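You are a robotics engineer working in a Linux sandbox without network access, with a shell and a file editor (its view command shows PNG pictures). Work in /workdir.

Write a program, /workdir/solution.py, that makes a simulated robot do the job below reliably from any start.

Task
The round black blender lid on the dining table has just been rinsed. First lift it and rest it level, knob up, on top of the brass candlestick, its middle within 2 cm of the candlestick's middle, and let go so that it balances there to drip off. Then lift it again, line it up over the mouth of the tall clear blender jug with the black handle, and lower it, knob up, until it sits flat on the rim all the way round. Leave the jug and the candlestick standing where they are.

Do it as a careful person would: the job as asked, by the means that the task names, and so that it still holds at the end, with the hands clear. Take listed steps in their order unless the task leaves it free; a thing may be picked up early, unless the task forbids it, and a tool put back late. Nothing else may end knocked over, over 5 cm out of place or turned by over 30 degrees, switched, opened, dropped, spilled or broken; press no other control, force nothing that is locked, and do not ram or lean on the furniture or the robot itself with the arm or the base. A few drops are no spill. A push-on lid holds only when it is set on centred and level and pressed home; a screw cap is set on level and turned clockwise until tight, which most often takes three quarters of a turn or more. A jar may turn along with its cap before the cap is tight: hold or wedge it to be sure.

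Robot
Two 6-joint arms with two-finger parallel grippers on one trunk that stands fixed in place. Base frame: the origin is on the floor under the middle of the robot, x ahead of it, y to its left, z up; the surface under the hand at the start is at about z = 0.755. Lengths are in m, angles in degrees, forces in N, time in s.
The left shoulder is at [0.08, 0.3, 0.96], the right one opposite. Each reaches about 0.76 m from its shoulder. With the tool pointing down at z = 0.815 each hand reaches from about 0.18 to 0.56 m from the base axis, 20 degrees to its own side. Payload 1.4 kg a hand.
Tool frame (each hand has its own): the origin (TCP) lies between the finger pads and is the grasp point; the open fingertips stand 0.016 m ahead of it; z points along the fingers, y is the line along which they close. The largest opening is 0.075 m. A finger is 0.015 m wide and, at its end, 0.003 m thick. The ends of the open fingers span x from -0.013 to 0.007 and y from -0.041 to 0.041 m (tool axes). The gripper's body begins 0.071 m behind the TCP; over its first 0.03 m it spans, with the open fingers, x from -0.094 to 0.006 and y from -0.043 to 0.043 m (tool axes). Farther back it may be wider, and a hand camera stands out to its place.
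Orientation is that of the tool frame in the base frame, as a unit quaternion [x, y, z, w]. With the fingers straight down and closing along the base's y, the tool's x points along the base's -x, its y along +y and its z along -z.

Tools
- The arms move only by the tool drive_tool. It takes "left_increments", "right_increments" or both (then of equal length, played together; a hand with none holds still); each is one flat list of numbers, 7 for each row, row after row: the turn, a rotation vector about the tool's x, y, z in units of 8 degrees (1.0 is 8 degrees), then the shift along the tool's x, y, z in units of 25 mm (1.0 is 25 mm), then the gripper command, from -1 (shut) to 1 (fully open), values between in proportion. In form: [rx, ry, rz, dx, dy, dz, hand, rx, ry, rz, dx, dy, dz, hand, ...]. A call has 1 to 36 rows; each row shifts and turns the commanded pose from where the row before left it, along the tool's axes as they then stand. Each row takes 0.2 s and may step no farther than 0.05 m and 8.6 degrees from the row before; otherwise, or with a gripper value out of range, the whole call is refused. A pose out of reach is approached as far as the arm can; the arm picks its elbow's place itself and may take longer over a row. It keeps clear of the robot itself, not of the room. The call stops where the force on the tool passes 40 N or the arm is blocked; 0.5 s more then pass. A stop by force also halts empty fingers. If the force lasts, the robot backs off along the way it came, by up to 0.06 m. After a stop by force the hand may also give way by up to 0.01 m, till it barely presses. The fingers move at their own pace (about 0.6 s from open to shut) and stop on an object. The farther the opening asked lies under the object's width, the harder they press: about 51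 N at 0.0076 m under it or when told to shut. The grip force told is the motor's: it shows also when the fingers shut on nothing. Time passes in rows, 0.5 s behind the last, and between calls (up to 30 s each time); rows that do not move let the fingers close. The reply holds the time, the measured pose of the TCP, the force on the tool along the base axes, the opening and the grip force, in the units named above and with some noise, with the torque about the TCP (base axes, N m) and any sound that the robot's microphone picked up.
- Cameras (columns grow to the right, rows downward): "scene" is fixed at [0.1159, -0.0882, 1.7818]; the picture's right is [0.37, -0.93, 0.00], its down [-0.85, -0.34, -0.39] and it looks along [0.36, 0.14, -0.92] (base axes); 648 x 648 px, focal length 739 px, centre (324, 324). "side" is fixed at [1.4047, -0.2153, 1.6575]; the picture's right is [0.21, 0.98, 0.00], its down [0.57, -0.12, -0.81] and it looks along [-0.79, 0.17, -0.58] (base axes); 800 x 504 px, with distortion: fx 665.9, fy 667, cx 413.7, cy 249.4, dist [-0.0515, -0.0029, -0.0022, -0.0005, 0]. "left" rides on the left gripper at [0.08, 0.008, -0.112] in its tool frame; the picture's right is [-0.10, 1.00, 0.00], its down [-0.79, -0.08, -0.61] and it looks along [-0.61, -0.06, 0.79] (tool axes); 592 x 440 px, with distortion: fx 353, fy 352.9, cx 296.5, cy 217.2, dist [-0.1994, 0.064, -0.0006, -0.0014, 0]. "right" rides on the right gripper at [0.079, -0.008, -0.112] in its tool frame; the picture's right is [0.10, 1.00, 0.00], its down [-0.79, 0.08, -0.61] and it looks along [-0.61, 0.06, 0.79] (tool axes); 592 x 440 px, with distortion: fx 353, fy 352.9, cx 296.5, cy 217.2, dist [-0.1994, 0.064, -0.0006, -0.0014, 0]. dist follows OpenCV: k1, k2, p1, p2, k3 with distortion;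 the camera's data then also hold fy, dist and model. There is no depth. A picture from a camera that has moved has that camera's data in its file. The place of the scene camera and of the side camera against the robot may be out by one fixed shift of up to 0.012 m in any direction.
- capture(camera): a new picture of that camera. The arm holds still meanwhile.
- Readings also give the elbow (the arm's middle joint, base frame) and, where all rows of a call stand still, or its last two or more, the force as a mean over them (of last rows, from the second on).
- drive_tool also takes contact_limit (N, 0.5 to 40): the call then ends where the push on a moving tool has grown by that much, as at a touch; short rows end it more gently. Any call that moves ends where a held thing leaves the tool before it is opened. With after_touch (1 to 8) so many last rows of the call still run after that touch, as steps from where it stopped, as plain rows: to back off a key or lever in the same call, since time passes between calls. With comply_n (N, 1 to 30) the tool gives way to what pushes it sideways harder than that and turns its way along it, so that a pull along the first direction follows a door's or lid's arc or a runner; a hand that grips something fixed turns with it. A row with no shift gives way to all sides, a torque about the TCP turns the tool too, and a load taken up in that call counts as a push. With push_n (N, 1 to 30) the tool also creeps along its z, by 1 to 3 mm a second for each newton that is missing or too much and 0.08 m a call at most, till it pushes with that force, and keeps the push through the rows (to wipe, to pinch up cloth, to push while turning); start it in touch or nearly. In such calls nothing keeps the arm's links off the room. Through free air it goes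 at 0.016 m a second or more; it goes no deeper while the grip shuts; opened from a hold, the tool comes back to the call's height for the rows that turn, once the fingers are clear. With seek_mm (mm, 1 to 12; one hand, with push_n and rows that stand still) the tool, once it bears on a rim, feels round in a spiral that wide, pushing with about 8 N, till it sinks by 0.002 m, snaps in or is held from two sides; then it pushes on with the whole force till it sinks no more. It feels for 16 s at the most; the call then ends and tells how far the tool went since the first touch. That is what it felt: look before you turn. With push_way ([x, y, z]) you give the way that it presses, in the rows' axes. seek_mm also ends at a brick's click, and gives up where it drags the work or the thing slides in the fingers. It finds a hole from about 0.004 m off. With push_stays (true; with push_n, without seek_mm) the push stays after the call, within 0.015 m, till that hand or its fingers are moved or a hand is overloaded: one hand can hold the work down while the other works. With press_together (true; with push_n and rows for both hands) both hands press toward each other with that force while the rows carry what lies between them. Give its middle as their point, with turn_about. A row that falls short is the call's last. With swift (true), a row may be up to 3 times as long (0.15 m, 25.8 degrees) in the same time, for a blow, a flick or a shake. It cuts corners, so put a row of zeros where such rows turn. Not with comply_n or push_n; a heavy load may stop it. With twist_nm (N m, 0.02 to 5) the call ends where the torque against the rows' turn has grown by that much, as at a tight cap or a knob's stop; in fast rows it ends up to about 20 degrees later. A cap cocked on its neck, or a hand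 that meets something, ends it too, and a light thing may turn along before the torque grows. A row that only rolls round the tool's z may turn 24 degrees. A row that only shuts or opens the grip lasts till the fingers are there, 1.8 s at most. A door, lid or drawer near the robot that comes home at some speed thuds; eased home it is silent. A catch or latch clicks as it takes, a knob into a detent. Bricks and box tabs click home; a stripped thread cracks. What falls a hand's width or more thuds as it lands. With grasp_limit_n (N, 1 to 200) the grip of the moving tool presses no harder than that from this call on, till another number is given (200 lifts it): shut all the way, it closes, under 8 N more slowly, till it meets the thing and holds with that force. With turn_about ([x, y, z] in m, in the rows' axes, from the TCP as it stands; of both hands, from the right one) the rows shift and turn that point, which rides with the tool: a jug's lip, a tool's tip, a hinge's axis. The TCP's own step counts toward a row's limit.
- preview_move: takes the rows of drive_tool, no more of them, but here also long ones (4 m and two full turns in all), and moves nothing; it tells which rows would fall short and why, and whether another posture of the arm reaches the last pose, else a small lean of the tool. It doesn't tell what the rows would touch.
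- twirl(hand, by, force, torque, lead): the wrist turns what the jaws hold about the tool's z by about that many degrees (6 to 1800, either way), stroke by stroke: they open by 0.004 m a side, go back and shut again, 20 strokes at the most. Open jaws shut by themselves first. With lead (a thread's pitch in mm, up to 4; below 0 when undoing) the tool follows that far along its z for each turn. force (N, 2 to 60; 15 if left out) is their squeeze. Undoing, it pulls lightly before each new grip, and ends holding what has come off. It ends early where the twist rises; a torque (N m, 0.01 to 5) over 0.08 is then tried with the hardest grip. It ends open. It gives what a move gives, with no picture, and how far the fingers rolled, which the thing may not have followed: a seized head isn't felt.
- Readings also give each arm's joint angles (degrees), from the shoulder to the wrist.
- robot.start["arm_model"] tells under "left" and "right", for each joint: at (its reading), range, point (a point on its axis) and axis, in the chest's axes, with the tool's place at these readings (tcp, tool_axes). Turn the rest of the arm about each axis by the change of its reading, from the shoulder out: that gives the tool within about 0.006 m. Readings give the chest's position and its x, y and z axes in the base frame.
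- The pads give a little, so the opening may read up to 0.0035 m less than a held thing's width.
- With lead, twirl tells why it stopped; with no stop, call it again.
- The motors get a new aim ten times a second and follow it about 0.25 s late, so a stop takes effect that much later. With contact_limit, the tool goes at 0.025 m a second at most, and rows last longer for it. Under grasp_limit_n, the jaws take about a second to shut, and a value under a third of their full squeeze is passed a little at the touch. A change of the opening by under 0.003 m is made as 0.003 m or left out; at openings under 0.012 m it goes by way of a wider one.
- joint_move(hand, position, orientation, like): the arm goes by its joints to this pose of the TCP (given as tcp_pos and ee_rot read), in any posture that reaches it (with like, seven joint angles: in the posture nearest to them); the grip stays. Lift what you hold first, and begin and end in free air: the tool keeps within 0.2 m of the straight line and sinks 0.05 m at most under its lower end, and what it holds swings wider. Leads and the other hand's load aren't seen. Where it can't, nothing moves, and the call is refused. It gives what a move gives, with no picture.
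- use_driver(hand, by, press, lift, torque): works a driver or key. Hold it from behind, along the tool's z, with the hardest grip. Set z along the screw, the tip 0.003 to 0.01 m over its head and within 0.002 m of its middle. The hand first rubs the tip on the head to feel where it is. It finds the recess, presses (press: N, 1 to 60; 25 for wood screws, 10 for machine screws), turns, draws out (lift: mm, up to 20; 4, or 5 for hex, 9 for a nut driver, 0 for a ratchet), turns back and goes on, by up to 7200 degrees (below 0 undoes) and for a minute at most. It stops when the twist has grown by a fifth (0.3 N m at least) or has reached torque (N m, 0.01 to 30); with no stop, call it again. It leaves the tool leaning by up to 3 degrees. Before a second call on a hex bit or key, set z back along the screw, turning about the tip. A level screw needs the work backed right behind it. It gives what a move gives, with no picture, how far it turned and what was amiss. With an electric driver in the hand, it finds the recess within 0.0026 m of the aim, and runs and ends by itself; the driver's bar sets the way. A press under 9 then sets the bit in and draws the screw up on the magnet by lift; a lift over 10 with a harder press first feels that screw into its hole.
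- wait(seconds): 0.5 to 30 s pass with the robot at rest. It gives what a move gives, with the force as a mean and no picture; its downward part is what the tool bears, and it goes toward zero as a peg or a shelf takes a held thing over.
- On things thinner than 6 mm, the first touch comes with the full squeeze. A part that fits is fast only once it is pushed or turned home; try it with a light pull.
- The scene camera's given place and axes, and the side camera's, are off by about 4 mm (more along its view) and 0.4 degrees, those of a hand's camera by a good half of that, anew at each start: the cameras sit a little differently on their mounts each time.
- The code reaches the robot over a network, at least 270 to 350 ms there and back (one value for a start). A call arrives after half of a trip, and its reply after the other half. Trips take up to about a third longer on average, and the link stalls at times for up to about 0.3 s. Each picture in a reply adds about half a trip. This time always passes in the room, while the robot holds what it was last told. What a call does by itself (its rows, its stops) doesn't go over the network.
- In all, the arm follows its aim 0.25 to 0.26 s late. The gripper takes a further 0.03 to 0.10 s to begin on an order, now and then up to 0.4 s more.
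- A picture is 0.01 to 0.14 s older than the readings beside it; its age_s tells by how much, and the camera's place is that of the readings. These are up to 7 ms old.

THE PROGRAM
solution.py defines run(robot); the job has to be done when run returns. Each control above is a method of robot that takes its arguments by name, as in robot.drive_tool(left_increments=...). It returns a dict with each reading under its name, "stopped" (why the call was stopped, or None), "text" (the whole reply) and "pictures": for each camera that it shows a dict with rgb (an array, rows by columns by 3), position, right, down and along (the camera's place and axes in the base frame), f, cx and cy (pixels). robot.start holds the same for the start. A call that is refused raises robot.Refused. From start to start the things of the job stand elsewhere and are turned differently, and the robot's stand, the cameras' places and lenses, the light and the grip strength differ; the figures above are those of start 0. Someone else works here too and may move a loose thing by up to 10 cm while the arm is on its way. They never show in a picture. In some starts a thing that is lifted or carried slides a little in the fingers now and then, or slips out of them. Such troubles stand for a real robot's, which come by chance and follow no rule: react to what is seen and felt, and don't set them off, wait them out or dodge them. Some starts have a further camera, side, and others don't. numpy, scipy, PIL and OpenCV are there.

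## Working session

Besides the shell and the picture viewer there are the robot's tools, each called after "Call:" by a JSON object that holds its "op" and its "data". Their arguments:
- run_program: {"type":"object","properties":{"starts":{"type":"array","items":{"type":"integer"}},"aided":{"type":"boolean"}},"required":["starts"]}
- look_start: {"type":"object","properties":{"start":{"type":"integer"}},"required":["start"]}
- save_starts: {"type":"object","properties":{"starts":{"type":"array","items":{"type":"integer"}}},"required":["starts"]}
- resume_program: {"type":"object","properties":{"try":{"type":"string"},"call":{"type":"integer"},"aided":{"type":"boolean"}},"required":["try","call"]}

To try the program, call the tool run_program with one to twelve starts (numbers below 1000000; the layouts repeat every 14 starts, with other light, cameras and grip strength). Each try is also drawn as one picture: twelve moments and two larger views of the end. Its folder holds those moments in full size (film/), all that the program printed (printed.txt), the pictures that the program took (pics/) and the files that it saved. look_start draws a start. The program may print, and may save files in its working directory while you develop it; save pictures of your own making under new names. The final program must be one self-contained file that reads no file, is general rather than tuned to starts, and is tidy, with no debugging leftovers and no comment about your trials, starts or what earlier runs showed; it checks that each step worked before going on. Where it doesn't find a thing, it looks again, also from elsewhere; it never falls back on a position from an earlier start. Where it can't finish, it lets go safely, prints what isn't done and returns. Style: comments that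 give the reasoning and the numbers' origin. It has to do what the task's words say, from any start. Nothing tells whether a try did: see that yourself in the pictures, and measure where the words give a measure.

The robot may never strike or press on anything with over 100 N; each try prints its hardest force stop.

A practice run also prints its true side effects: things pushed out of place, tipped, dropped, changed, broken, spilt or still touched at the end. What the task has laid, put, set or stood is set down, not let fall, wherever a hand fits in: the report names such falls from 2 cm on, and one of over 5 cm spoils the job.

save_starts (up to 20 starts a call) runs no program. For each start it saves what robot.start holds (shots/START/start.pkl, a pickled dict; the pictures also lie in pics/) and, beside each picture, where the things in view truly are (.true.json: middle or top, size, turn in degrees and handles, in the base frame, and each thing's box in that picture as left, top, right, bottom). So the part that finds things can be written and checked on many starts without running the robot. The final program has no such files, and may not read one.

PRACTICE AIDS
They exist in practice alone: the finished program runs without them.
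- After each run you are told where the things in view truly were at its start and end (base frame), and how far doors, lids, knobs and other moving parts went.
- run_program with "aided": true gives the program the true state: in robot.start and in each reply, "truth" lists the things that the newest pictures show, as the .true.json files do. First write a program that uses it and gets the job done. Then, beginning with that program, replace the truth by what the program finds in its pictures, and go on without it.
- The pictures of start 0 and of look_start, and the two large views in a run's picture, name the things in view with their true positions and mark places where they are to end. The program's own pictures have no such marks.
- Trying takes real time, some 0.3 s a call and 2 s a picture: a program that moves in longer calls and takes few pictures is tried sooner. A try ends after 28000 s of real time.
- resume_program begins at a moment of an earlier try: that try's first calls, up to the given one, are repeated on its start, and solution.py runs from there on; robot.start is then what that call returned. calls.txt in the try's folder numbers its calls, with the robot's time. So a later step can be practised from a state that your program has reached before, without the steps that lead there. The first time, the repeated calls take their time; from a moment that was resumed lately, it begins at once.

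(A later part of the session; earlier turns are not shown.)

```bash
cd /workdir && cat src/f_job.py; cat src/dev_log.py src/z_dev.py
```

```text
# ---------------------------------------------------------------- the job

NAMES = {LID: "lid", STICK: "candlestick", JUG: "jug"}
# Per target: the height to look at, the camera's distances and the hand's tilts that show lid and target whole.
WATCH = {STICK: (0.895, (0.30, 0.34, 0.38), (45, 35)), JUG: (0.93, (0.36, 0.40, 0.44), (38, 46, 30))}
LOW = 0.008  # the lid is lined up this far over its target


class Setback(Exception):
    """A step did not work. The job goes on from a new look at the table."""


class Job:
    """Carries the lid from wherever it is found to its next place, until it sits on the jug."""

    def __init__(self, robot):
        self.robot = robot
        self.arms = [Arm(robot, "left"), Arm(robot, "right")]
        self.eyes = Eyes(robot, self.arms)
        self.things = {}  # where each shape was last seen, in the scene camera's frame
        self.handle = []  # the directions in which the jug's handle may point
        self.under = None  # the shape that the lid rests on; None for the table
        self.shift = np.zeros(3)  # from the scene camera's frame to the arms' readings, learnt at each grasp
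        self.reaching = None  # the arm whose fingers are at the lid
        self.taken = None  # while the lid is held: the tool's pose when it took it
        self.in_hand = None  # and the lid's pose in the tool frame
        self.used_yaws = {STICK: [], JUG: []}  # directions from which a line-up was watched before
        self.dripped = self.seated = False

    def run(self):
        """Do the job. Returns None, or the last thing that went wrong."""
        problem = None
        for _ in range(12):
            try:
                self.clear_hands()
                self.survey()
                self.dripped |= self.under is STICK
                self.seated &= self.under is JUG
                if self.seated:
                    return None
                self.move_lid()
            except Setback as setback:
                problem = str(setback)
        return problem

    # ------------------------------------------------------------ where things are

    def survey(self):
        """Find the lid, on the table or on top of one of the other two, and then those."""
        view = self.eyes.fixed_view()
        tops = {shape: self.things[shape].pos + SEAT[shape] * UP for shape in SEAT if shape in self.things}
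        lid = self.locate(view, LID, SPOTS + list(tops.values()))
        self.under = next((shape for shape, top in tops.items() if abs(lid.pos[2] - top[2]) < 0.01), None)
        for shape in SEAT:
            if shape is not self.under:  # the lid hides what it rests on
                self.locate(view, shape, SPOTS)

    def locate(self, view, shape, spots):
        thing = find_standing(view, shape, spots)
        if thing is None:
            for rough in self.look_elsewhere(shape, spots):
                # Seen from elsewhere, a fainter outline at that spot will do; the lid is seen again up close anyway.
                view = self.eyes.fixed_view()
                thing = find_standing(view, shape, [rough], 0.06, 0.28)
                if thing is None and shape is LID:
                    thing = Thing(LID, rough, STANDING)
                if thing:
                    break
            else:
                raise Setback(f"the {NAMES[shape]} is not to be seen")
        self.note(view, thing)
        return thing

    def note(self, view, thing):
        self.things[thing.shape] = thing
        if thing.shape is JUG:
            self.handle = handle_bearings(view, thing)

    def look_elsewhere(self, shape, spots):
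        """Yield rough places of a thing as the side camera, if there is one, and the raised hands see it."""
        if "side" in self.robot.start["pictures"]:
            thing = find_standing(self.eyes.fixed_view("side"), shape, spots)
            if thing:
                yield thing.pos
        for arm in self.arms:
            pos = np.array([0.30, 0.6 * arm.shoulder[1], 1.10])  # 0.1 m over the jug with its lid
            self.travel(arm, pos, tool_axes(arm.bearing([0.6, pos[1] / 2]), 15))
            view = self.eyes.hand_view(arm)
            self.rest(arm)
            guesses = [guess for spot in spots for guess in around(view, shape, spot, np.eye(3), (-0.05, 0, 0.05), [0], [0])]
            support, thing = match(view, guesses, 0.06, 12)[0]
            if support > SURE:
                rough = view.camera.pos + thing.lean().T @ (thing.pos - view.camera.pos)
                yield np.r_[rough[:2], min(spots, key=lambda spot: np.linalg.norm(spot - rough))[2]]

    def moved(self, shapes):
        """Those of the shapes that the scene camera now finds at another place; their places are updated."""
        view, moved = self.eyes.fixed_view(), []
        for shape in shapes:
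            old = self.things[shape]
            spots = [old.pos + [x, y, 0] for x, y in itertools.product((-0.08, 0, 0.08), repeat=2)]
            # An arm may hide the thing now, so only a clear sight of it elsewhere counts.
            new = find_standing(view, shape, spots, 0.042, max(0.45, view.support(old)))
            if new and np.linalg.norm(new.pos - old.pos) > 0.005:
                self.note(view, new)
                moved.append(shape)
        return moved

    def posts(self, *without):
        """Upright cylinders (x, y, radius, top) round the things on the table, in the arms' frame."""
        posts = [(*thing.pos[:2], shape.radius, thing.pos[2] + shape.height) for shape, thing in self.things.items()
                 if shape not in without and not (shape is LID and self.taken)]
        posts += [(*(self.things[JUG].pos + 0.098 * heading(bearing))[:2], 0.025, TABLE + 0.19) for bearing in self.handle]
        return np.reshape(posts, (-1, 4)) + [*self.shift[:2], 0, 0]

    # ------------------------------------------------------------ moves

    def other(self, arm):
        return self.arms[arm is self.arms[0]]

    def other_balls(self, arm):
        """Balls that cover the other arm, and the lid if that holds it."""
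        other = self.other(arm)
        lid = [LID_BALLS + [*other.pos, 0]] if self.taken and other is self.reaching else []
        return np.vstack([other.balls(other.q), *lid])

    def route(self, arm, pos, rot):
        return find_route(arm, pos, rot, self.posts(), self.other_balls(arm), bool(self.taken) and arm is self.reaching)

    def travel(self, arm, pos, rot):
        """Go to a pose round whatever is in the way."""
        self.go(arm, self.route(arm, pos, rot))

    def step(self, arm, pos, rot, touching=False):
        """Go a short way, straight and slowly."""
        self.go(arm, arm.path([(pos, rot)], 0.012), touching)

    @staticmethod
    def go(arm, path, touching=False):
        if path is None:
            raise Setback(f"the {arm.hand} arm has no clear way")
        stopped = arm.follow(path, touching)
        if stopped:
            raise Setback(f"the {arm.hand} arm was stopped: {stopped}")

    def rest(self, arm):
        """Put an arm beside the table's near corner, where it hides nothing from the scene camera."""
        pos = np.array([0.27, 0.45 * np.sign(arm.shoulder[1]), 0.98])
        if np.linalg.norm(arm.pos - pos) > 0.03:
            self.travel(arm, pos, tool_axes(arm.bearing(pos), 30))

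    def clear_hands(self):
        """Bring both hands to rest, empty. A lid that is still held goes back to where it was taken."""
        arm = self.reaching or self.arms[0]
        self.rest(self.other(arm))
        if self.taken and self.holds(arm):
            self.put_back(arm)
        if self.reaching:
            self.let_go(arm)
        self.rest(arm)

    # ------------------------------------------------------------ carrying the lid

    def move_lid(self):
        """Take the lid to the candlestick or, once it has rested there, to the jug."""
        # A lid that fell back on the table may be out of reach of any grasp that also serves for the jug.
        for shape in (JUG, STICK) if self.dripped else (STICK,):
            plan = shape is not self.under or shape is JUG
            plan = plan and self.plan(shape)
            if plan:
                break
        else:
            raise Setback("no arm reaches both the lid and its next place")
        arm, tilt, take_yaw, leave_yaw = plan
        self.pick(arm, take_yaw, tilt)
        gauge = self.set_down(arm, self.things[shape], leave_yaw - take_yaw)
        self.let_go(arm)
        lid = gauge.measure(Thing(LID, gauge.target.pos + SEAT[shape] * UP, LOOSE), 0.014)
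        self.things[LID] = Thing(LID, gauge.target.pos + SEAT[shape] * UP, STANDING)
        # A lid whose plug is caught on the rim leans by 5 degrees (12 mm in 130) or more.
        self.seated = shape is JUG and lid is not None and lid.tilt() < 2.5

    def plan(self, shape):
        """An arm, its tilt, and its directions at the lid and at the target; None if nothing fits.

        The tilt has to be the same at both ends to keep the lid level. More tilt gives more reach,
        but brings the hand's camera nearer to the table.
        """
        lid = self.things[LID].pos + self.shift
        top = self.things[shape].pos + self.shift + shape.height * UP
        arms = sorted(self.arms, key=lambda arm: np.linalg.norm(lid - arm.shoulder))
        for margin, tilt, arm in itertools.product((0.03, 0.02, 0.01), range(38, 76, 3), arms):
            other = self.other_balls(arm)
            leave_yaw = free_yaw(arm, top, tilt, margin, self.posts(LID, shape), other)
            take_yaw = None if leave_yaw is None else free_yaw(arm, lid, tilt, margin, self.posts(LID, self.under), other)
            if take_yaw is not None:
                return arm, tilt, take_yaw, leave_yaw
        return None

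    def pick(self, arm, yaw, tilt):
        """Steer the fingers round the knob by the hand's own camera, grip it and lift it."""
        foot = self.things[LID].pos + self.shift
        pos, rot = grasp_pose(foot, yaw, tilt)
        self.travel(arm, pos + standoff(yaw, tilt), rot)
        if self.moved([shape for shape in self.things if shape is not self.under]):
            raise Setback("something was moved")
        self.reaching = arm
        lid = self.eyes.lid_from(arm, foot, np.eye(3), 0.05)
        for _ in range(9):
            if lid is None:
                raise Setback("the lid is not where it was seen")
            # The wrist's play turns all that its camera sees. The lid lies level, so its lean tells by how much.
            up, righting = lid.rot[:, 2], lid.lean().T
            ahead = unit(np.cross(arm.rot[:, 1], up))
            height = grasp_height(np.degrees(np.arccos(-arm.rot[:, 2] @ up)))
            way = righting @ (lid.pos + height * up - BEHIND * ahead - arm.pos)
            aside, above = np.linalg.norm(way[:2]), -way[2]
            if aside < 0.003 and -0.0025 < above < 0.003:
                break
            # Down by stages: 30 mm up the fingertips clear the knob, 10 mm up they are level with its top.
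            stage = 0.03 if aside > 0.008 or above > 0.045 else 0.01 if aside > 0.003 or above > 0.018 else 0
            roll = np.clip(arm.rot[:, 1] @ up, -0.1, 0.1) if stage else 0
            rot = turn(-roll * ahead) @ (arm.rot if stage else rot)
            way += stage * UP
            self.step(arm, arm.pos + way, tool_like(rot, tilt), touching=not stage)
            lid = self.eyes.lid_from(arm, lid.pos + way - lid.lean() @ way, lid.rot, 0.018)
        else:
            raise Setback("the fingers do not settle round the knob")
        foot = arm.pos + righting @ (lid.pos - arm.pos)
        if np.linalg.norm(foot - self.things[LID].pos) < 0.04:
            self.shift = foot - self.things[LID].pos
        arm.set_grip(0.6, 0.4, 0.2, -1, -1)  # slowly up to the knob, then the full squeeze
        self.taken = arm.pos, arm.rot
        self.in_hand = arm.rot.T @ (lid.pos - arm.pos), arm.rot.T @ lid.rot
        self.hold = arm.pos - foot
        if arm.width < 0.04:
            raise Setback("the fingers missed the knob")
        self.step(arm, arm.pos + 0.04 * UP, arm.rot)
        if not self.holds(arm):
            raise Setback("the lid did not come up with the hand")

    def holds(self, arm):
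        """Whether the knob (49 mm) is between the fingers and the hand's camera sees the lid there."""
        lid = 0.04 < arm.width < 0.06 and self.eyes.lid_from(
            arm, arm.pos + arm.rot @ self.in_hand[0], arm.rot @ self.in_hand[1], 0.015)
        if lid:
            self.in_hand = arm.rot.T @ (lid.pos - arm.pos), arm.rot.T @ lid.rot
        return bool(lid)

    def set_down(self, arm, target, swing):
        """Carry the lid over its target and lower it home under the free hand's eye. Returns the gauge."""
        top, about = target.pos + target.shape.height * UP, turn(np.radians(swing) * UP)
        self.hold = about @ self.hold
        hover = top + self.shift + HOVER * UP + self.hold, about @ self.taken[1]
        self.travel(arm, *hover)
        aim = top.copy()
        for _ in range(4):
            if not self.holds(arm):
                raise Setback("the lid slipped out of the fingers")
            gauge = self.watch(arm, target)
            lid = self.line_up(arm, gauge, aim)
            lid = lid and self.lower(arm, gauge, lid, aim)
            if lid is True:
                return gauge
            self.step(arm, np.r_[arm.pos[:2], hover[0][2]], arm.rot)
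        raise Setback(f"the lid does not go home on the {NAMES[target.shape]}")

    def watch(self, holder, target):
        """Bring the free hand to where it sees lid and target from the side, by choice from a new direction."""
        watcher, (height, distances, tilts) = self.other(holder), WATCH[target.shape]
        aim, used = np.r_[(target.pos + self.shift)[:2], height], self.used_yaws[target.shape]
        poses = viewpoints(watcher, aim, distances, tilts, holder, self.posts(), self.other_balls(watcher))
        poses.sort(key=lambda pose: sum(abs(pose[0] - yaw) < 15 for yaw in used))
        for yaw, pos, rot in poses[:8]:
            path = self.route(watcher, pos, rot)
            if path:
                used.append(yaw)
                self.go(watcher, path)
                return Gauge(self.eyes, watcher, target)
        raise Setback(f"the free hand cannot get a view of the {NAMES[target.shape]}")

    def shift_lid(self, arm, lid, goal, level=False, touching=False):
        """Move the held lid's foot to goal, levelling it if asked. Returns where it should now be."""
        righting = lid.lean().T if level else np.eye(3)
        pos = arm.pos + goal - lid.pos + righting @ self.hold - self.hold
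        self.step(arm, pos, righting @ arm.rot, touching)
        return Thing(LID, goal + arm.pos - pos, LOOSE, righting @ lid.rot)

    def line_up(self, arm, gauge, aim):
        """Bring the lid level and just over the point aim. Returns it as last measured, or None if sight is lost."""
        lid = gauge.measure(Thing(LID, aim + HOVER * UP, LOOSE), 0.03)
        for done in range(12):
            if lid is None:
                break
            aside, gap = np.linalg.norm((lid.pos - aim)[:2]), lid.pos[2] - aim[2]
            # The plug has 4 mm of play in the mouth; the arm's smallest steps scatter by about 1 mm.
            if gap < LOW + 0.004 and aside < 0.001 + 0.0002 * done and lid.tilt() < 1.5 + 0.15 * done:
                return lid
            least = LOW if aside < 0.006 and lid.tilt() < 4 else 0.02
            expected = self.shift_lid(arm, lid, aim + max(least, gap - 0.02) * UP, level=lid.tilt() > 1)
            lid = gauge.measure(expected, 0.014)
        return None

    def lower(self, arm, gauge, lid, aim):
        """Lower the lid until it bears on its target. Returns True, or None if it stays high."""
        seat = gauge.target.pos[2] + SEAT[gauge.target.shape]
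        for _ in range(4):
            # The last step aims 2 mm too deep; the soft arm then just hands the weight over.
            due = max(seat - 0.002, lid.pos[2] - 0.015)
            expected = self.shift_lid(arm, lid, np.r_[aim[:2], due], touching=True)
            expected.pos[2] = max(expected.pos[2], seat)
            lid = gauge.measure(expected, 0.014)
            if lid is None:
                break
            highest = lid.pos[2] + 0.06 * np.sin(np.radians(lid.tilt()))  # of the plug's lower edge
            if due < seat and highest < seat + 0.007:
                return True
            if highest > due + 0.008:
                break
        return None

    def put_back(self, arm):
        pos, rot = self.taken
        self.moved([shape for shape in SEAT])
        self.travel(arm, pos + 0.04 * UP, rot)
        for height in (0.02, 0.008, -0.001):
            self.step(arm, pos + height * UP, rot, touching=height < 0)

    def let_go(self, arm):
        """Open the fingers slowly, lift them off the knob and draw them back."""
        self.taken = self.reaching = None
        if arm.grip < 1:
            arm.set_grip(0.2, 0.4, 0.6, 0.8, 1, 1)
        back = -unit(arm.rot[:, 2] * [1, 1, 0])
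        self.step(arm, arm.pos + 0.028 * UP + 0.005 * back, arm.rot)
        path = self.route(arm, arm.pos + 0.015 * UP + 0.10 * back, arm.rot)
        if path:
            self.go(arm, path)


def tool_like(rot, tilt):
    return rot


def run(robot):
    job = Job(robot)
    try:
        problem = job.run()
    except robot.Refused as refusal:
        problem = f"a call was refused: {refusal}"
    if not job.seated:
        print("Not done:", problem)

import pickle
np.set_printoptions(precision=4, suppress=True, linewidth=200)
class Logged:
    """Development only: records every call."""
    def __init__(s, robot):
        s._r = robot; s.start = robot.start; s.Refused = robot.Refused; s.tag = ''
        s.log = [('start', robot.start)]; s.state = {k: v for k, v in robot.start.items() if k not in ('pictures', 'truth')}
        s.truth = {}; s.lines = []; s._tr(robot.start)
    def _tr(s, r):
        for o in r.get('truth') or []: s.truth[o['name']] = o
    def __getattr__(s, name):
        def call(**kw):
            r = getattr(s._r, name)(**kw)
            if 'left_tcp_pos' in r: s.state = {k: v for k, v in r.items() if k not in ('pictures', 'truth')}
            s._tr(r)
            s.log.append((name + ' ' + s.tag, {**r, 'state': s.state, 'known': dict(s.truth), 'kw': kw}))
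            if r.get('stopped'): s.say('STOP', r['stopped'])
            if 'heard' in r.get('text', '') or 'sound' in r.get('text', ''): s.say('SOUND', [l for l in r['text'].split('\n') if 'heard' in l or 'sound' in l])
            return r
        return call
    def say(s, *a): s.lines.append('%d %.0fs ' % (len(s.log) - 1, s.state['time_s']) + ' '.join(map(str, a)))
    def dump(s):
        open('lines.txt', 'w').write('\n'.join(s.lines) + '\n'); pickle.dump(s.log, open('log.pkl', 'wb'))


# ---- development only
import time as _t
TN={LID:'blender lid',STICK:'brass candlestick',JUG:'blender jug'}
FAULT=set()
def _foot(R,sh):
    o=R.truth.get(TN[sh])
    if o is None: return np.full(3,np.nan)
    c=np.array(o['centre'],float)
    if sh is JUG: c-=0.024*heading(o['yaw']); c[2]=0.755
    elif sh is STICK: c[2]=0.755
    else: c[2]-=0.0195
    return c
def _mm(v): return np.round(np.array(v)*1000,1).tolist()
def _wrap(cls,name,after,before=None):
    f=getattr(cls,name)
    def g(s,*a,**k):
        if before: before(s,*a,**k)
        r=f(s,*a,**k); after(s,r,*a,**k); return r
    setattr(cls,name,g)
_run=run
def run(robot):
    R=Logged(robot); tl=lambda:R.truth.get('blender lid',{}).get('tilt')
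    def lf(s,r,arm,pos,rot,reach):
        sup,v,l=s.last; up=l.rot[:,2]; fw=unit(np.cross(arm.rot[:,1],up)); d=arm.pos-l.pos
        R.log[-1][1]['fit']=[(v.camera,[(LID,l.pos,l.rot)])]
        R.say('own',arm.hand,'%.2f'%sup,'tcp',_mm([d@fw,d@np.cross(up,fw),d@up]),'th %.1f roll %.1f'%(np.degrees(np.arccos(-arm.rot[:,2]@up)),np.degrees(arm.rot[:,1]@up)),'dev',_mm(l.pos-pos),'w',arm.width,'true',_foot(R,LID).round(3).tolist(),tl())
    _wrap(Eyes,'lid_from',lf)
    def gm(s,r,ex,reach):
        if s.last is None: R.say('gauge: no target',s.found); return
        sup,alt,side,above,l=s.last; T=s.target; top=T.shape.height*UP; d=_foot(R,LID)-_foot(R,T.shape)
        R.log[-2][1]['fit']=[(side.camera,[(LID,l.pos,l.rot),(T.shape,T.pos,T.rot)])]; R.log[-1][1]['fit']=[(above.camera,[(LID,l.pos,l.rot)])]
        R.say('gauge','%.2f %.2f'%tuple(sup),[float(a) for a in alt],'new %.2f'%s.found if s.found else '','est',_mm(l.pos-T.pos-top),'t%.1f'%l.tilt(),np.degrees(l.rot[:2,2]).round(1).tolist(),'dev',_mm(l.pos-ex.pos),'| err',_mm(l.pos-T.pos-d),'t',tl())
    def gb(s,*a): s.last=None; s.found=0
    _wrap(Gauge,'measure',gm,gb)
    _wrap(Job,'note',lambda s,r,v,t:R.say('note',NAMES[t.shape],'%.2f'%v.support(t),t.pos.round(3).tolist(),'err',_mm(t.pos-_foot(R,t.shape)),list(map(int,s.handle)) if t.shape is JUG else ''))
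    _wrap(Job,'plan',lambda s,r,sh:R.say('PLAN',NAMES[sh],r and (r[0].hand,r[1],round(r[2]),round(r[3]),round(r[2]-r[0].bearing(s.things[LID].pos)),round(r[3]-r[0].bearing(s.things[sh].pos)))))
    def mv(tag): return lambda s,r,arm,pos,rot,*a,**k:R.say(tag,arm.hand,'err',_mm(arm.pos-pos),np.degrees(turn_vector(arm.rot@rot.T)).round(1).tolist(),'F',R.state[arm.hand+'_ft_force'])
    _wrap(Job,'step',mv('  step')); _wrap(Job,'travel',mv('  travel'))
    _wrap(Job,'pick',lambda s,r,*a:R.say('PICKED shift',_mm(s.shift)))
    _wrap(Job,'watch',lambda s,r,h,t:R.say('WATCH',r.watcher.hand,r.watcher.pos.round(3).tolist(),np.round(s.used_yaws[t.shape]).tolist()))
    _wrap(Job,'let_go',lambda s,r,*a:R.say('LET GO'))
    _wrap(Job,'put_back',lambda s,r,*a:R.say('PUT BACK'))
    def sv(s,r):
        R.say('SURVEY under',s.under and NAMES[s.under])
        if s.under and R.truth: print('on',NAMES[s.under],_mm(_foot(R,LID)-_foot(R,s.under)),tl())
    _wrap(Job,'survey',sv)
    def sb(s,m): Exception.__init__(s,m); R.say('SETBACK',m); print('setback %d %.0fs'%(len(R.log)-1,R.state['time_s']),m[:110])
    Setback.__init__=sb
    faults(R)
    try: _run(R)
    finally:
        for t,r in R.log:
            if 'fit' in r: r['fit']=[(dict(pos=c.pos,rot=c.rot),[(NAMES[a],p,q) for a,p,q in T]) for c,T in r['fit']]
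        R.dump()
def faults(R): pass
```

```bash
cd /workdir && ls runs && cat show.py vis.py && cat runs/008_start2/lines.txt | head -70
```

```text
002_start3
003_start3
004_start3
005_start0
005_start1
005_start2
005_start4
005_start5
005_start6
006_start0
006_start3
006_start4
007_start1
007_start10
007_start11
007_start12
007_start13
007_start2
007_start5
007_start6
007_start7
007_start8
007_start9
008_start1
008_start2
008_start3
# show.py run call [call...] : overlays of the fits logged at these calls
from vis import *
import sys
SH={'lid':LID,'candlestick':STICK,'jug':JUG}
L=pickle.load(open(f'/workdir/runs/{sys.argv[1]}/log.pkl','rb')); ims=[]
size=480 if len(sys.argv)<11 else 320
for k in sys.argv[2:]:
    full=k.endswith('f'); k=int(k.rstrip('f')); t,r=L[k]
    for c,p in r['pictures'].items():
        if full or 'fit' not in r:
            im=p['rgb'] if c in('scene','side') else p['rgb'][::-1,::-1]; s=size/max(im.shape[:2]); im=cv2.resize(im,None,fx=s,fy=s,interpolation=cv2.INTER_AREA)
        else:
            cam=Camera(p,FIXED); cm,T=r['fit'][0]; cam.place(cm['pos'],cm['rot'],FIXED)
            im=draw(View(p['rgb'],cam),[Thing(SH[n],a,LOOSE,b) for n,a,b in T],size,flip=c!='scene')
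        im=im.copy(); cv2.putText(im,'%d %s'%(k,c),(3,14),0,.5,(255,255,0),1); ims.append(im)
save('m0.png',grid(ims,min(len(ims),4 if size==480 else 6)))
import os
src=''.join(open('/workdir/src/'+f).read() for f in ('a_head.py','b_vision.py','c_arm.py','d_plan.py','e_eyes.py'))
exec(compile(src,'joined','exec'))
from common import load,grid,save,crop,logpics,proj,rect
import pickle,glob,copy,time
np.set_printoptions(precision=2,suppress=True,linewidth=200)
def true_foot(K,name):
    o=K[name]; c=np.array(o['centre'],float)
    if name=='blender jug': c-=0.024*heading(o['yaw']); c[2]=0.755
    elif name=='brass candlestick': c[2]=0.755
    else:
        c[2]-=0.0195
        if abs(c[2]-0.755)<0.0012: c[2]=0.755
    return c
NAMES={'lid':'blender lid','stick':'brass candlestick','jug':'blender jug'}
def draw(view,things,size=320,gamma=.6,flip=False):
    A=[view.outline(t) for t in things]; at=np.vstack([a[1] for a in A])
    if len(at)==0: return np.zeros((size,size,3),np.uint8)
    lo,hi=at.min(0),at.max(0); c=(lo+hi)/2; h=(hi-lo).max()/2+10; s=size/2/h*(-1 if flip else 1)
    M=np.array([[s,0,size/2-s*c[0]],[0,s,size/2-s*c[1]]])
    im=cv2.warpAffine((255*(view.rgb/255)**gamma).astype(np.uint8),M,(size,size),flags=cv2.INTER_CUBIC)
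    for _,at,n in A:
        if not len(at): continue
        o,g=view.edges(at,n,1.0); q=g*np.exp(-.5*(o/.9)**2)
        for u,k in zip(at,q): cv2.circle(im,tuple(((M[:,:2]@u+M[:,2])*16).astype(int)),14,(0,255,0) if k>.4 else (255,0,0),-1,cv2.LINE_AA,4)
    return im
RUNS=['006_start0','007_start1','007_start2','006_start3','006_start4']+['007_start%d'%i for i in range(5,14)]
class Replay:
    def __init__(s,run):
        s.L=pickle.load(open(f'/workdir/runs/{run}/log.pkl','rb')); s.start=s.L[0][1]
        s.arms={h:Arm(s,h) for h in ('left','right')}; s.eyes=Eyes(s,list(s.arms.values()))
    def goto(s,tag):
        s.pics={}
        for t,r in s.L:
            if t=='capture '+tag: s.pics.update(r['pictures']); s.K=r['known']; st=r['state']
        for a in s.arms.values(): a.read(st)
    def capture(s,camera): return {'pictures':{camera:s.pics[camera]}}
    def foot(s,n): return true_foot(s.K,NAMES[n])
1 3s   travel right err [-0.8, 0.5, -0.1] [0.0, 0.0, -0.2] F [2.4, -1.2, 2.3]
2 7s   travel left err [-0.2, -0.9, 0.3] [-0.1, 0.2, 0.0] F [4.1, 1.4, 3.1]
3 7s note lid 0.53 [0.583, -0.092, 0.755] err [-8.9, 1.4, 0.5] 
3 7s note candlestick 0.65 [0.408, 0.143, 0.755] err [-10.9, 1.7, -0.0] 
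3 7s note jug 0.53 [0.613, 0.116, 0.755] err [-10.7, 1.8, 0.0] [132]
3 7s SURVEY under None
3 7s PLAN candlestick ('right', 38, 22, 52, 0, 0)
4 13s   travel right err [2.5, 0.3, 1.8] [0.1, -0.4, 0.1] F [2.0, 1.0, 0.0]
6 13s own right 0.44 tcp [-97.8, 3.6, 101.3] th 38.0 roll -2.2 dev [4.8, 1.6, 3.1] w 0.075 true [0.592, -0.093, 0.755] 0
7 18s   step right err [-1.1, -0.2, 0.2] [-0.2, -0.1, -0.2] F [-5.7, -1.4, -0.5]
8 18s own right 0.50 tcp [-8.6, 2.4, 74.9] th 38.1 roll -1.1 dev [1.7, -0.4, -0.4] w 0.075 true [0.592, -0.093, 0.755] 0
9 20s   step right err [-0.1, -0.3, 1.1] [-0.0, 0.1, 0.1] F [0.3, -0.4, 2.1]
10 20s own right 0.48 tcp [-6.2, -1.0, 55.1] th 37.9 roll 0.6 dev [-0.1, 0.3, 0.4] w 0.075 true [0.592, -0.093, 0.755] 0
11 22s   step right err [-0.9, 0.2, -0.5] [-0.1, 0.2, 0.3] F [0.2, -0.3, 2.0]
12 22s own right 0.48 tcp [-6.7, -0.7, 44.3] th 37.6 roll 0.4 dev [-0.3, 1.4, -0.3] w 0.075 true [0.592, -0.093, 0.755] 0
14 27s   step right err [-5.2, -1.5, -16.5] [-0.7, 1.7, -0.1] F [1.3, 0.2, -4.5]
15 27s own right 0.48 tcp [-8.4, 0.0, 43.1] th 37.6 roll 0.1 dev [0.2, 0.2, -1.0] w 0.051 true [0.586, -0.096, 0.777] 2
15 27s PICKED shift [7.0, -1.8, 2.1]
16 32s   travel right err [-1.3, -0.3, 10.1] [0.6, -0.1, 0.1] F [-6.3, -8.2, -2.5]
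17 32s own right 0.55 tcp [-8.8, 0.1, 43.4] th 37.4 roll -0.0 dev [0.3, 0.4, -0.2] w 0.051 true [0.417, 0.141, 0.892] 0
18 38s WATCH left [0.293, 0.224, 0.963] [-34.0]
20 38s gauge 0.47 0.21 [0.66] new 0.63 est [-2.3, 0.5, 52.5] t0.1 [0.0, 0.1] dev [-2.3, 0.5, 7.5] | err [-0.3, -0.5, 1.0] t 0
21 42s   step right err [-0.2, 0.5, -2.2] [0.1, -0.1, 0.0] F [2.2, 1.9, 1.0]
22 42s own right 0.55 tcp [-8.7, 0.1, 43.3] th 37.4 roll 0.0 dev [0.0, -0.0, 0.0] w 0.051 true [0.417, 0.141, 0.879] 0
23 45s WATCH left [0.324, 0.267, 0.942] [-34.0, -54.0]
25 45s gauge 0.47 0.22 [0.68] new 0.63 est [-2.6, -0.3, 38.5] t0.4 [-0.2, 0.3] dev [-2.6, -0.3, -6.5] | err [-0.6, -0.3, -0.0] t 0
26 49s   step right err [-0.8, -0.5, -0.5] [-0.4, 0.1, 0.3] F [-2.0, -3.8, -2.0]
27 49s own right 0.54 tcp [-8.7, 0.1, 43.3] th 37.4 roll 0.0 dev [0.0, -0.1, -0.0] w 0.051 true [0.416, 0.141, 0.881] 0
28 52s WATCH left [0.374, 0.293, 0.94] [-34.0, -54.0, -74.0]
30 52s gauge 0.52 0.33 [0.76] new 0.63 est [-8.9, -2.0, 40.4] t1.1 [-0.2, 1.1] dev [-8.9, -2.0, -4.6] | err [-5.9, -2.0, -0.1] t 0
31 56s   step right err [0.9, -0.4, 1.3] [0.1, -0.4, -0.5] F [0.4, 0.4, 1.3]
33 56s gauge 0.51 0.26 [0.69]  est [1.9, 0.9, 21.6] t0.3 [-0.2, -0.2] dev [1.0, 1.3, -0.1] | err [-4.1, -1.1, 0.1] t 1
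34 60s   step right err [0.7, -1.2, -3.3] [-0.3, 0.5, 0.2] F [-4.5, -4.1, -3.5]
35 60s own right 0.55 tcp [-8.9, 0.0, 43.4] th 37.3 roll -0.0 dev [0.0, 0.2, -0.1] w 0.051 true [0.425, 0.143, 0.878] 1
36 63s WATCH left [0.425, 0.286, 0.967] [-34.0, -54.0, -74.0, -94.0]
38 63s gauge 0.51 0.25 [0.74] new 0.53 est [2.7, 1.1, 37.2] t0.6 [0.6, 0.1] dev [2.7, 1.1, -7.8] | err [-3.3, -0.9, -0.3] t 1
39 67s   step right err [0.2, 1.3, 1.8] [0.2, -0.2, 0.1] F [2.7, 2.9, -1.6]
39 67s SETBACK the lid does not go home on the candlestick
40 74s   travel left err [-0.9, -0.1, 0.3] [0.4, 0.4, -0.1] F [2.0, 1.7, 0.5]
41 74s own right 0.54 tcp [-8.8, 0.0, 43.4] th 37.4 roll 0.0 dev [-0.0, -0.1, 0.0] w 0.051 true [0.426, 0.144, 0.883] 1
43 80s   travel right err [0.8, 1.1, 2.7] [0.1, -0.5, 0.1] F [-2.2, 0.1, -0.3]
44 81s   step right err [-1.7, -1.0, 0.0] [-0.1, 0.1, -0.1] F [-0.5, -0.8, 1.1]
45 83s   step right err [-0.6, 0.5, 0.5] [-0.1, 0.2, -0.0] F [-3.4, -1.5, 1.1]
46 84s   step right err [2.5, -0.2, 2.2] [0.3, -0.7, 0.1] F [1.5, 1.5, 2.4]
46 84s PUT BACK
48 88s   step right err [3.0, -0.0, -3.5] [0.4, -0.5, 0.1] F [2.0, 1.1, -2.2]
49 90s LET GO
50 94s   travel right err [-0.7, 1.4, 1.6] [-0.1, -0.2, 0.2] F [-0.7, 2.4, -2.0]
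51 94s note lid 0.63 [0.582, -0.089, 0.755] err [-11.6, 3.5, 0.5] 
51 94s note candlestick 0.65 [0.408, 0.143, 0.755] err [-10.9, 1.7, -0.0] 
51 94s note jug 0.52 [0.613, 0.116, 0.755] err [-10.7, 1.8, 0.0] [132]
51 94s SURVEY under None
51 94s PLAN candlestick ('right', 38, 22, 51, 0, -1)
52 100s   travel right err [1.1, -0.3, 1.3] [-0.0, -0.3, -0.2] F [-6.4, -3.3, -0.2]
54 100s own right 0.42 tcp [-95.3, 1.6, 103.5] th 38.0 roll -2.3 dev [0.3, 1.7, 0.3] w 0.075 true [0.594, -0.092, 0.755] 0
55 105s   step right err [0.3, -0.2, 1.8] [-0.1, -0.4, 0.1] F [-5.5, -1.7, 0.4]
56 105s own right 0.50 tcp [-7.1, 2.0, 75.5] th 38.3 roll -1.0 dev [1.5, -0.6, 0.7] w 0.075 true [0.594, -0.092, 0.755] 0
57 108s   step right err [-1.2, -0.4, -2.2] [0.3, 0.3, 0.1] F [-9.3, -2.1, 1.4]
58 108s own right 0.47 tcp [-7.2, -0.4, 51.8] th 38.0 roll 1.0 dev [0.1, -0.0, 0.4] w 0.075 true [0.594, -0.092, 0.755] 0
59 109s   step right err [0.2, 1.0, 2.0] [0.2, -0.1, 0.1] F [-1.3, -1.0, 2.3]
60 109s own right 0.49 tcp [-5.5, -1.0, 46.8] th 38.1 roll 0.6 dev [-0.5, 1.9, -0.3] w 0.075 true [0.594, -0.092, 0.755] 0
62 115s   step right err [-4.4, -1.8, -13.0] [-0.5, 1.6, -0.0] F [0.2, -1.1, -4.0]
63 115s own right 0.49 tcp [-8.2, -0.1, 44.1] th 37.6 roll 0.4 dev [1.6, -0.2, -0.5] w 0.051 true [0.589, -0.094, 0.781] 2
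63 115s PICKED shift [9.2, -3.4, 2.5]
64 120s   travel right err [-0.4, 0.7, 8.6] [0.5, -0.6, 0.2] F [-4.3, -5.3, -3.3]
65 120s own right 0.55 tcp [-8.8, -0.1, 44.6] th 37.5 roll 0.1 dev [0.3, 0.7, -0.4] w 0.051 true [0.422, 0.141, 0.891] 1
66 126s WATCH left [0.298, 0.222, 0.966] [-34.0, -54.0, -74.0, -94.0, -34.0]
68 126s gauge 0.45 0.23 [0.59] new 0.64 est [2.1, 0.3, 51.8] t0.8 [-0.7, 0.2] dev [2.1, 0.3, 6.8] | err [-0.9, -0.7, 1.3] t 1
69 129s   step right err [-0.6, 0.2, -0.8] [-0.1, 0.2, -0.0] F [-0.7, -0.6, 0.9]
70 129s own right 0.56 tcp [-8.8, -0.1, 44.6] th 37.5 roll 0.1 dev [-0.0, -0.0, 0.0] w 0.051 true [0.421, 0.141, 0.881] 1
```

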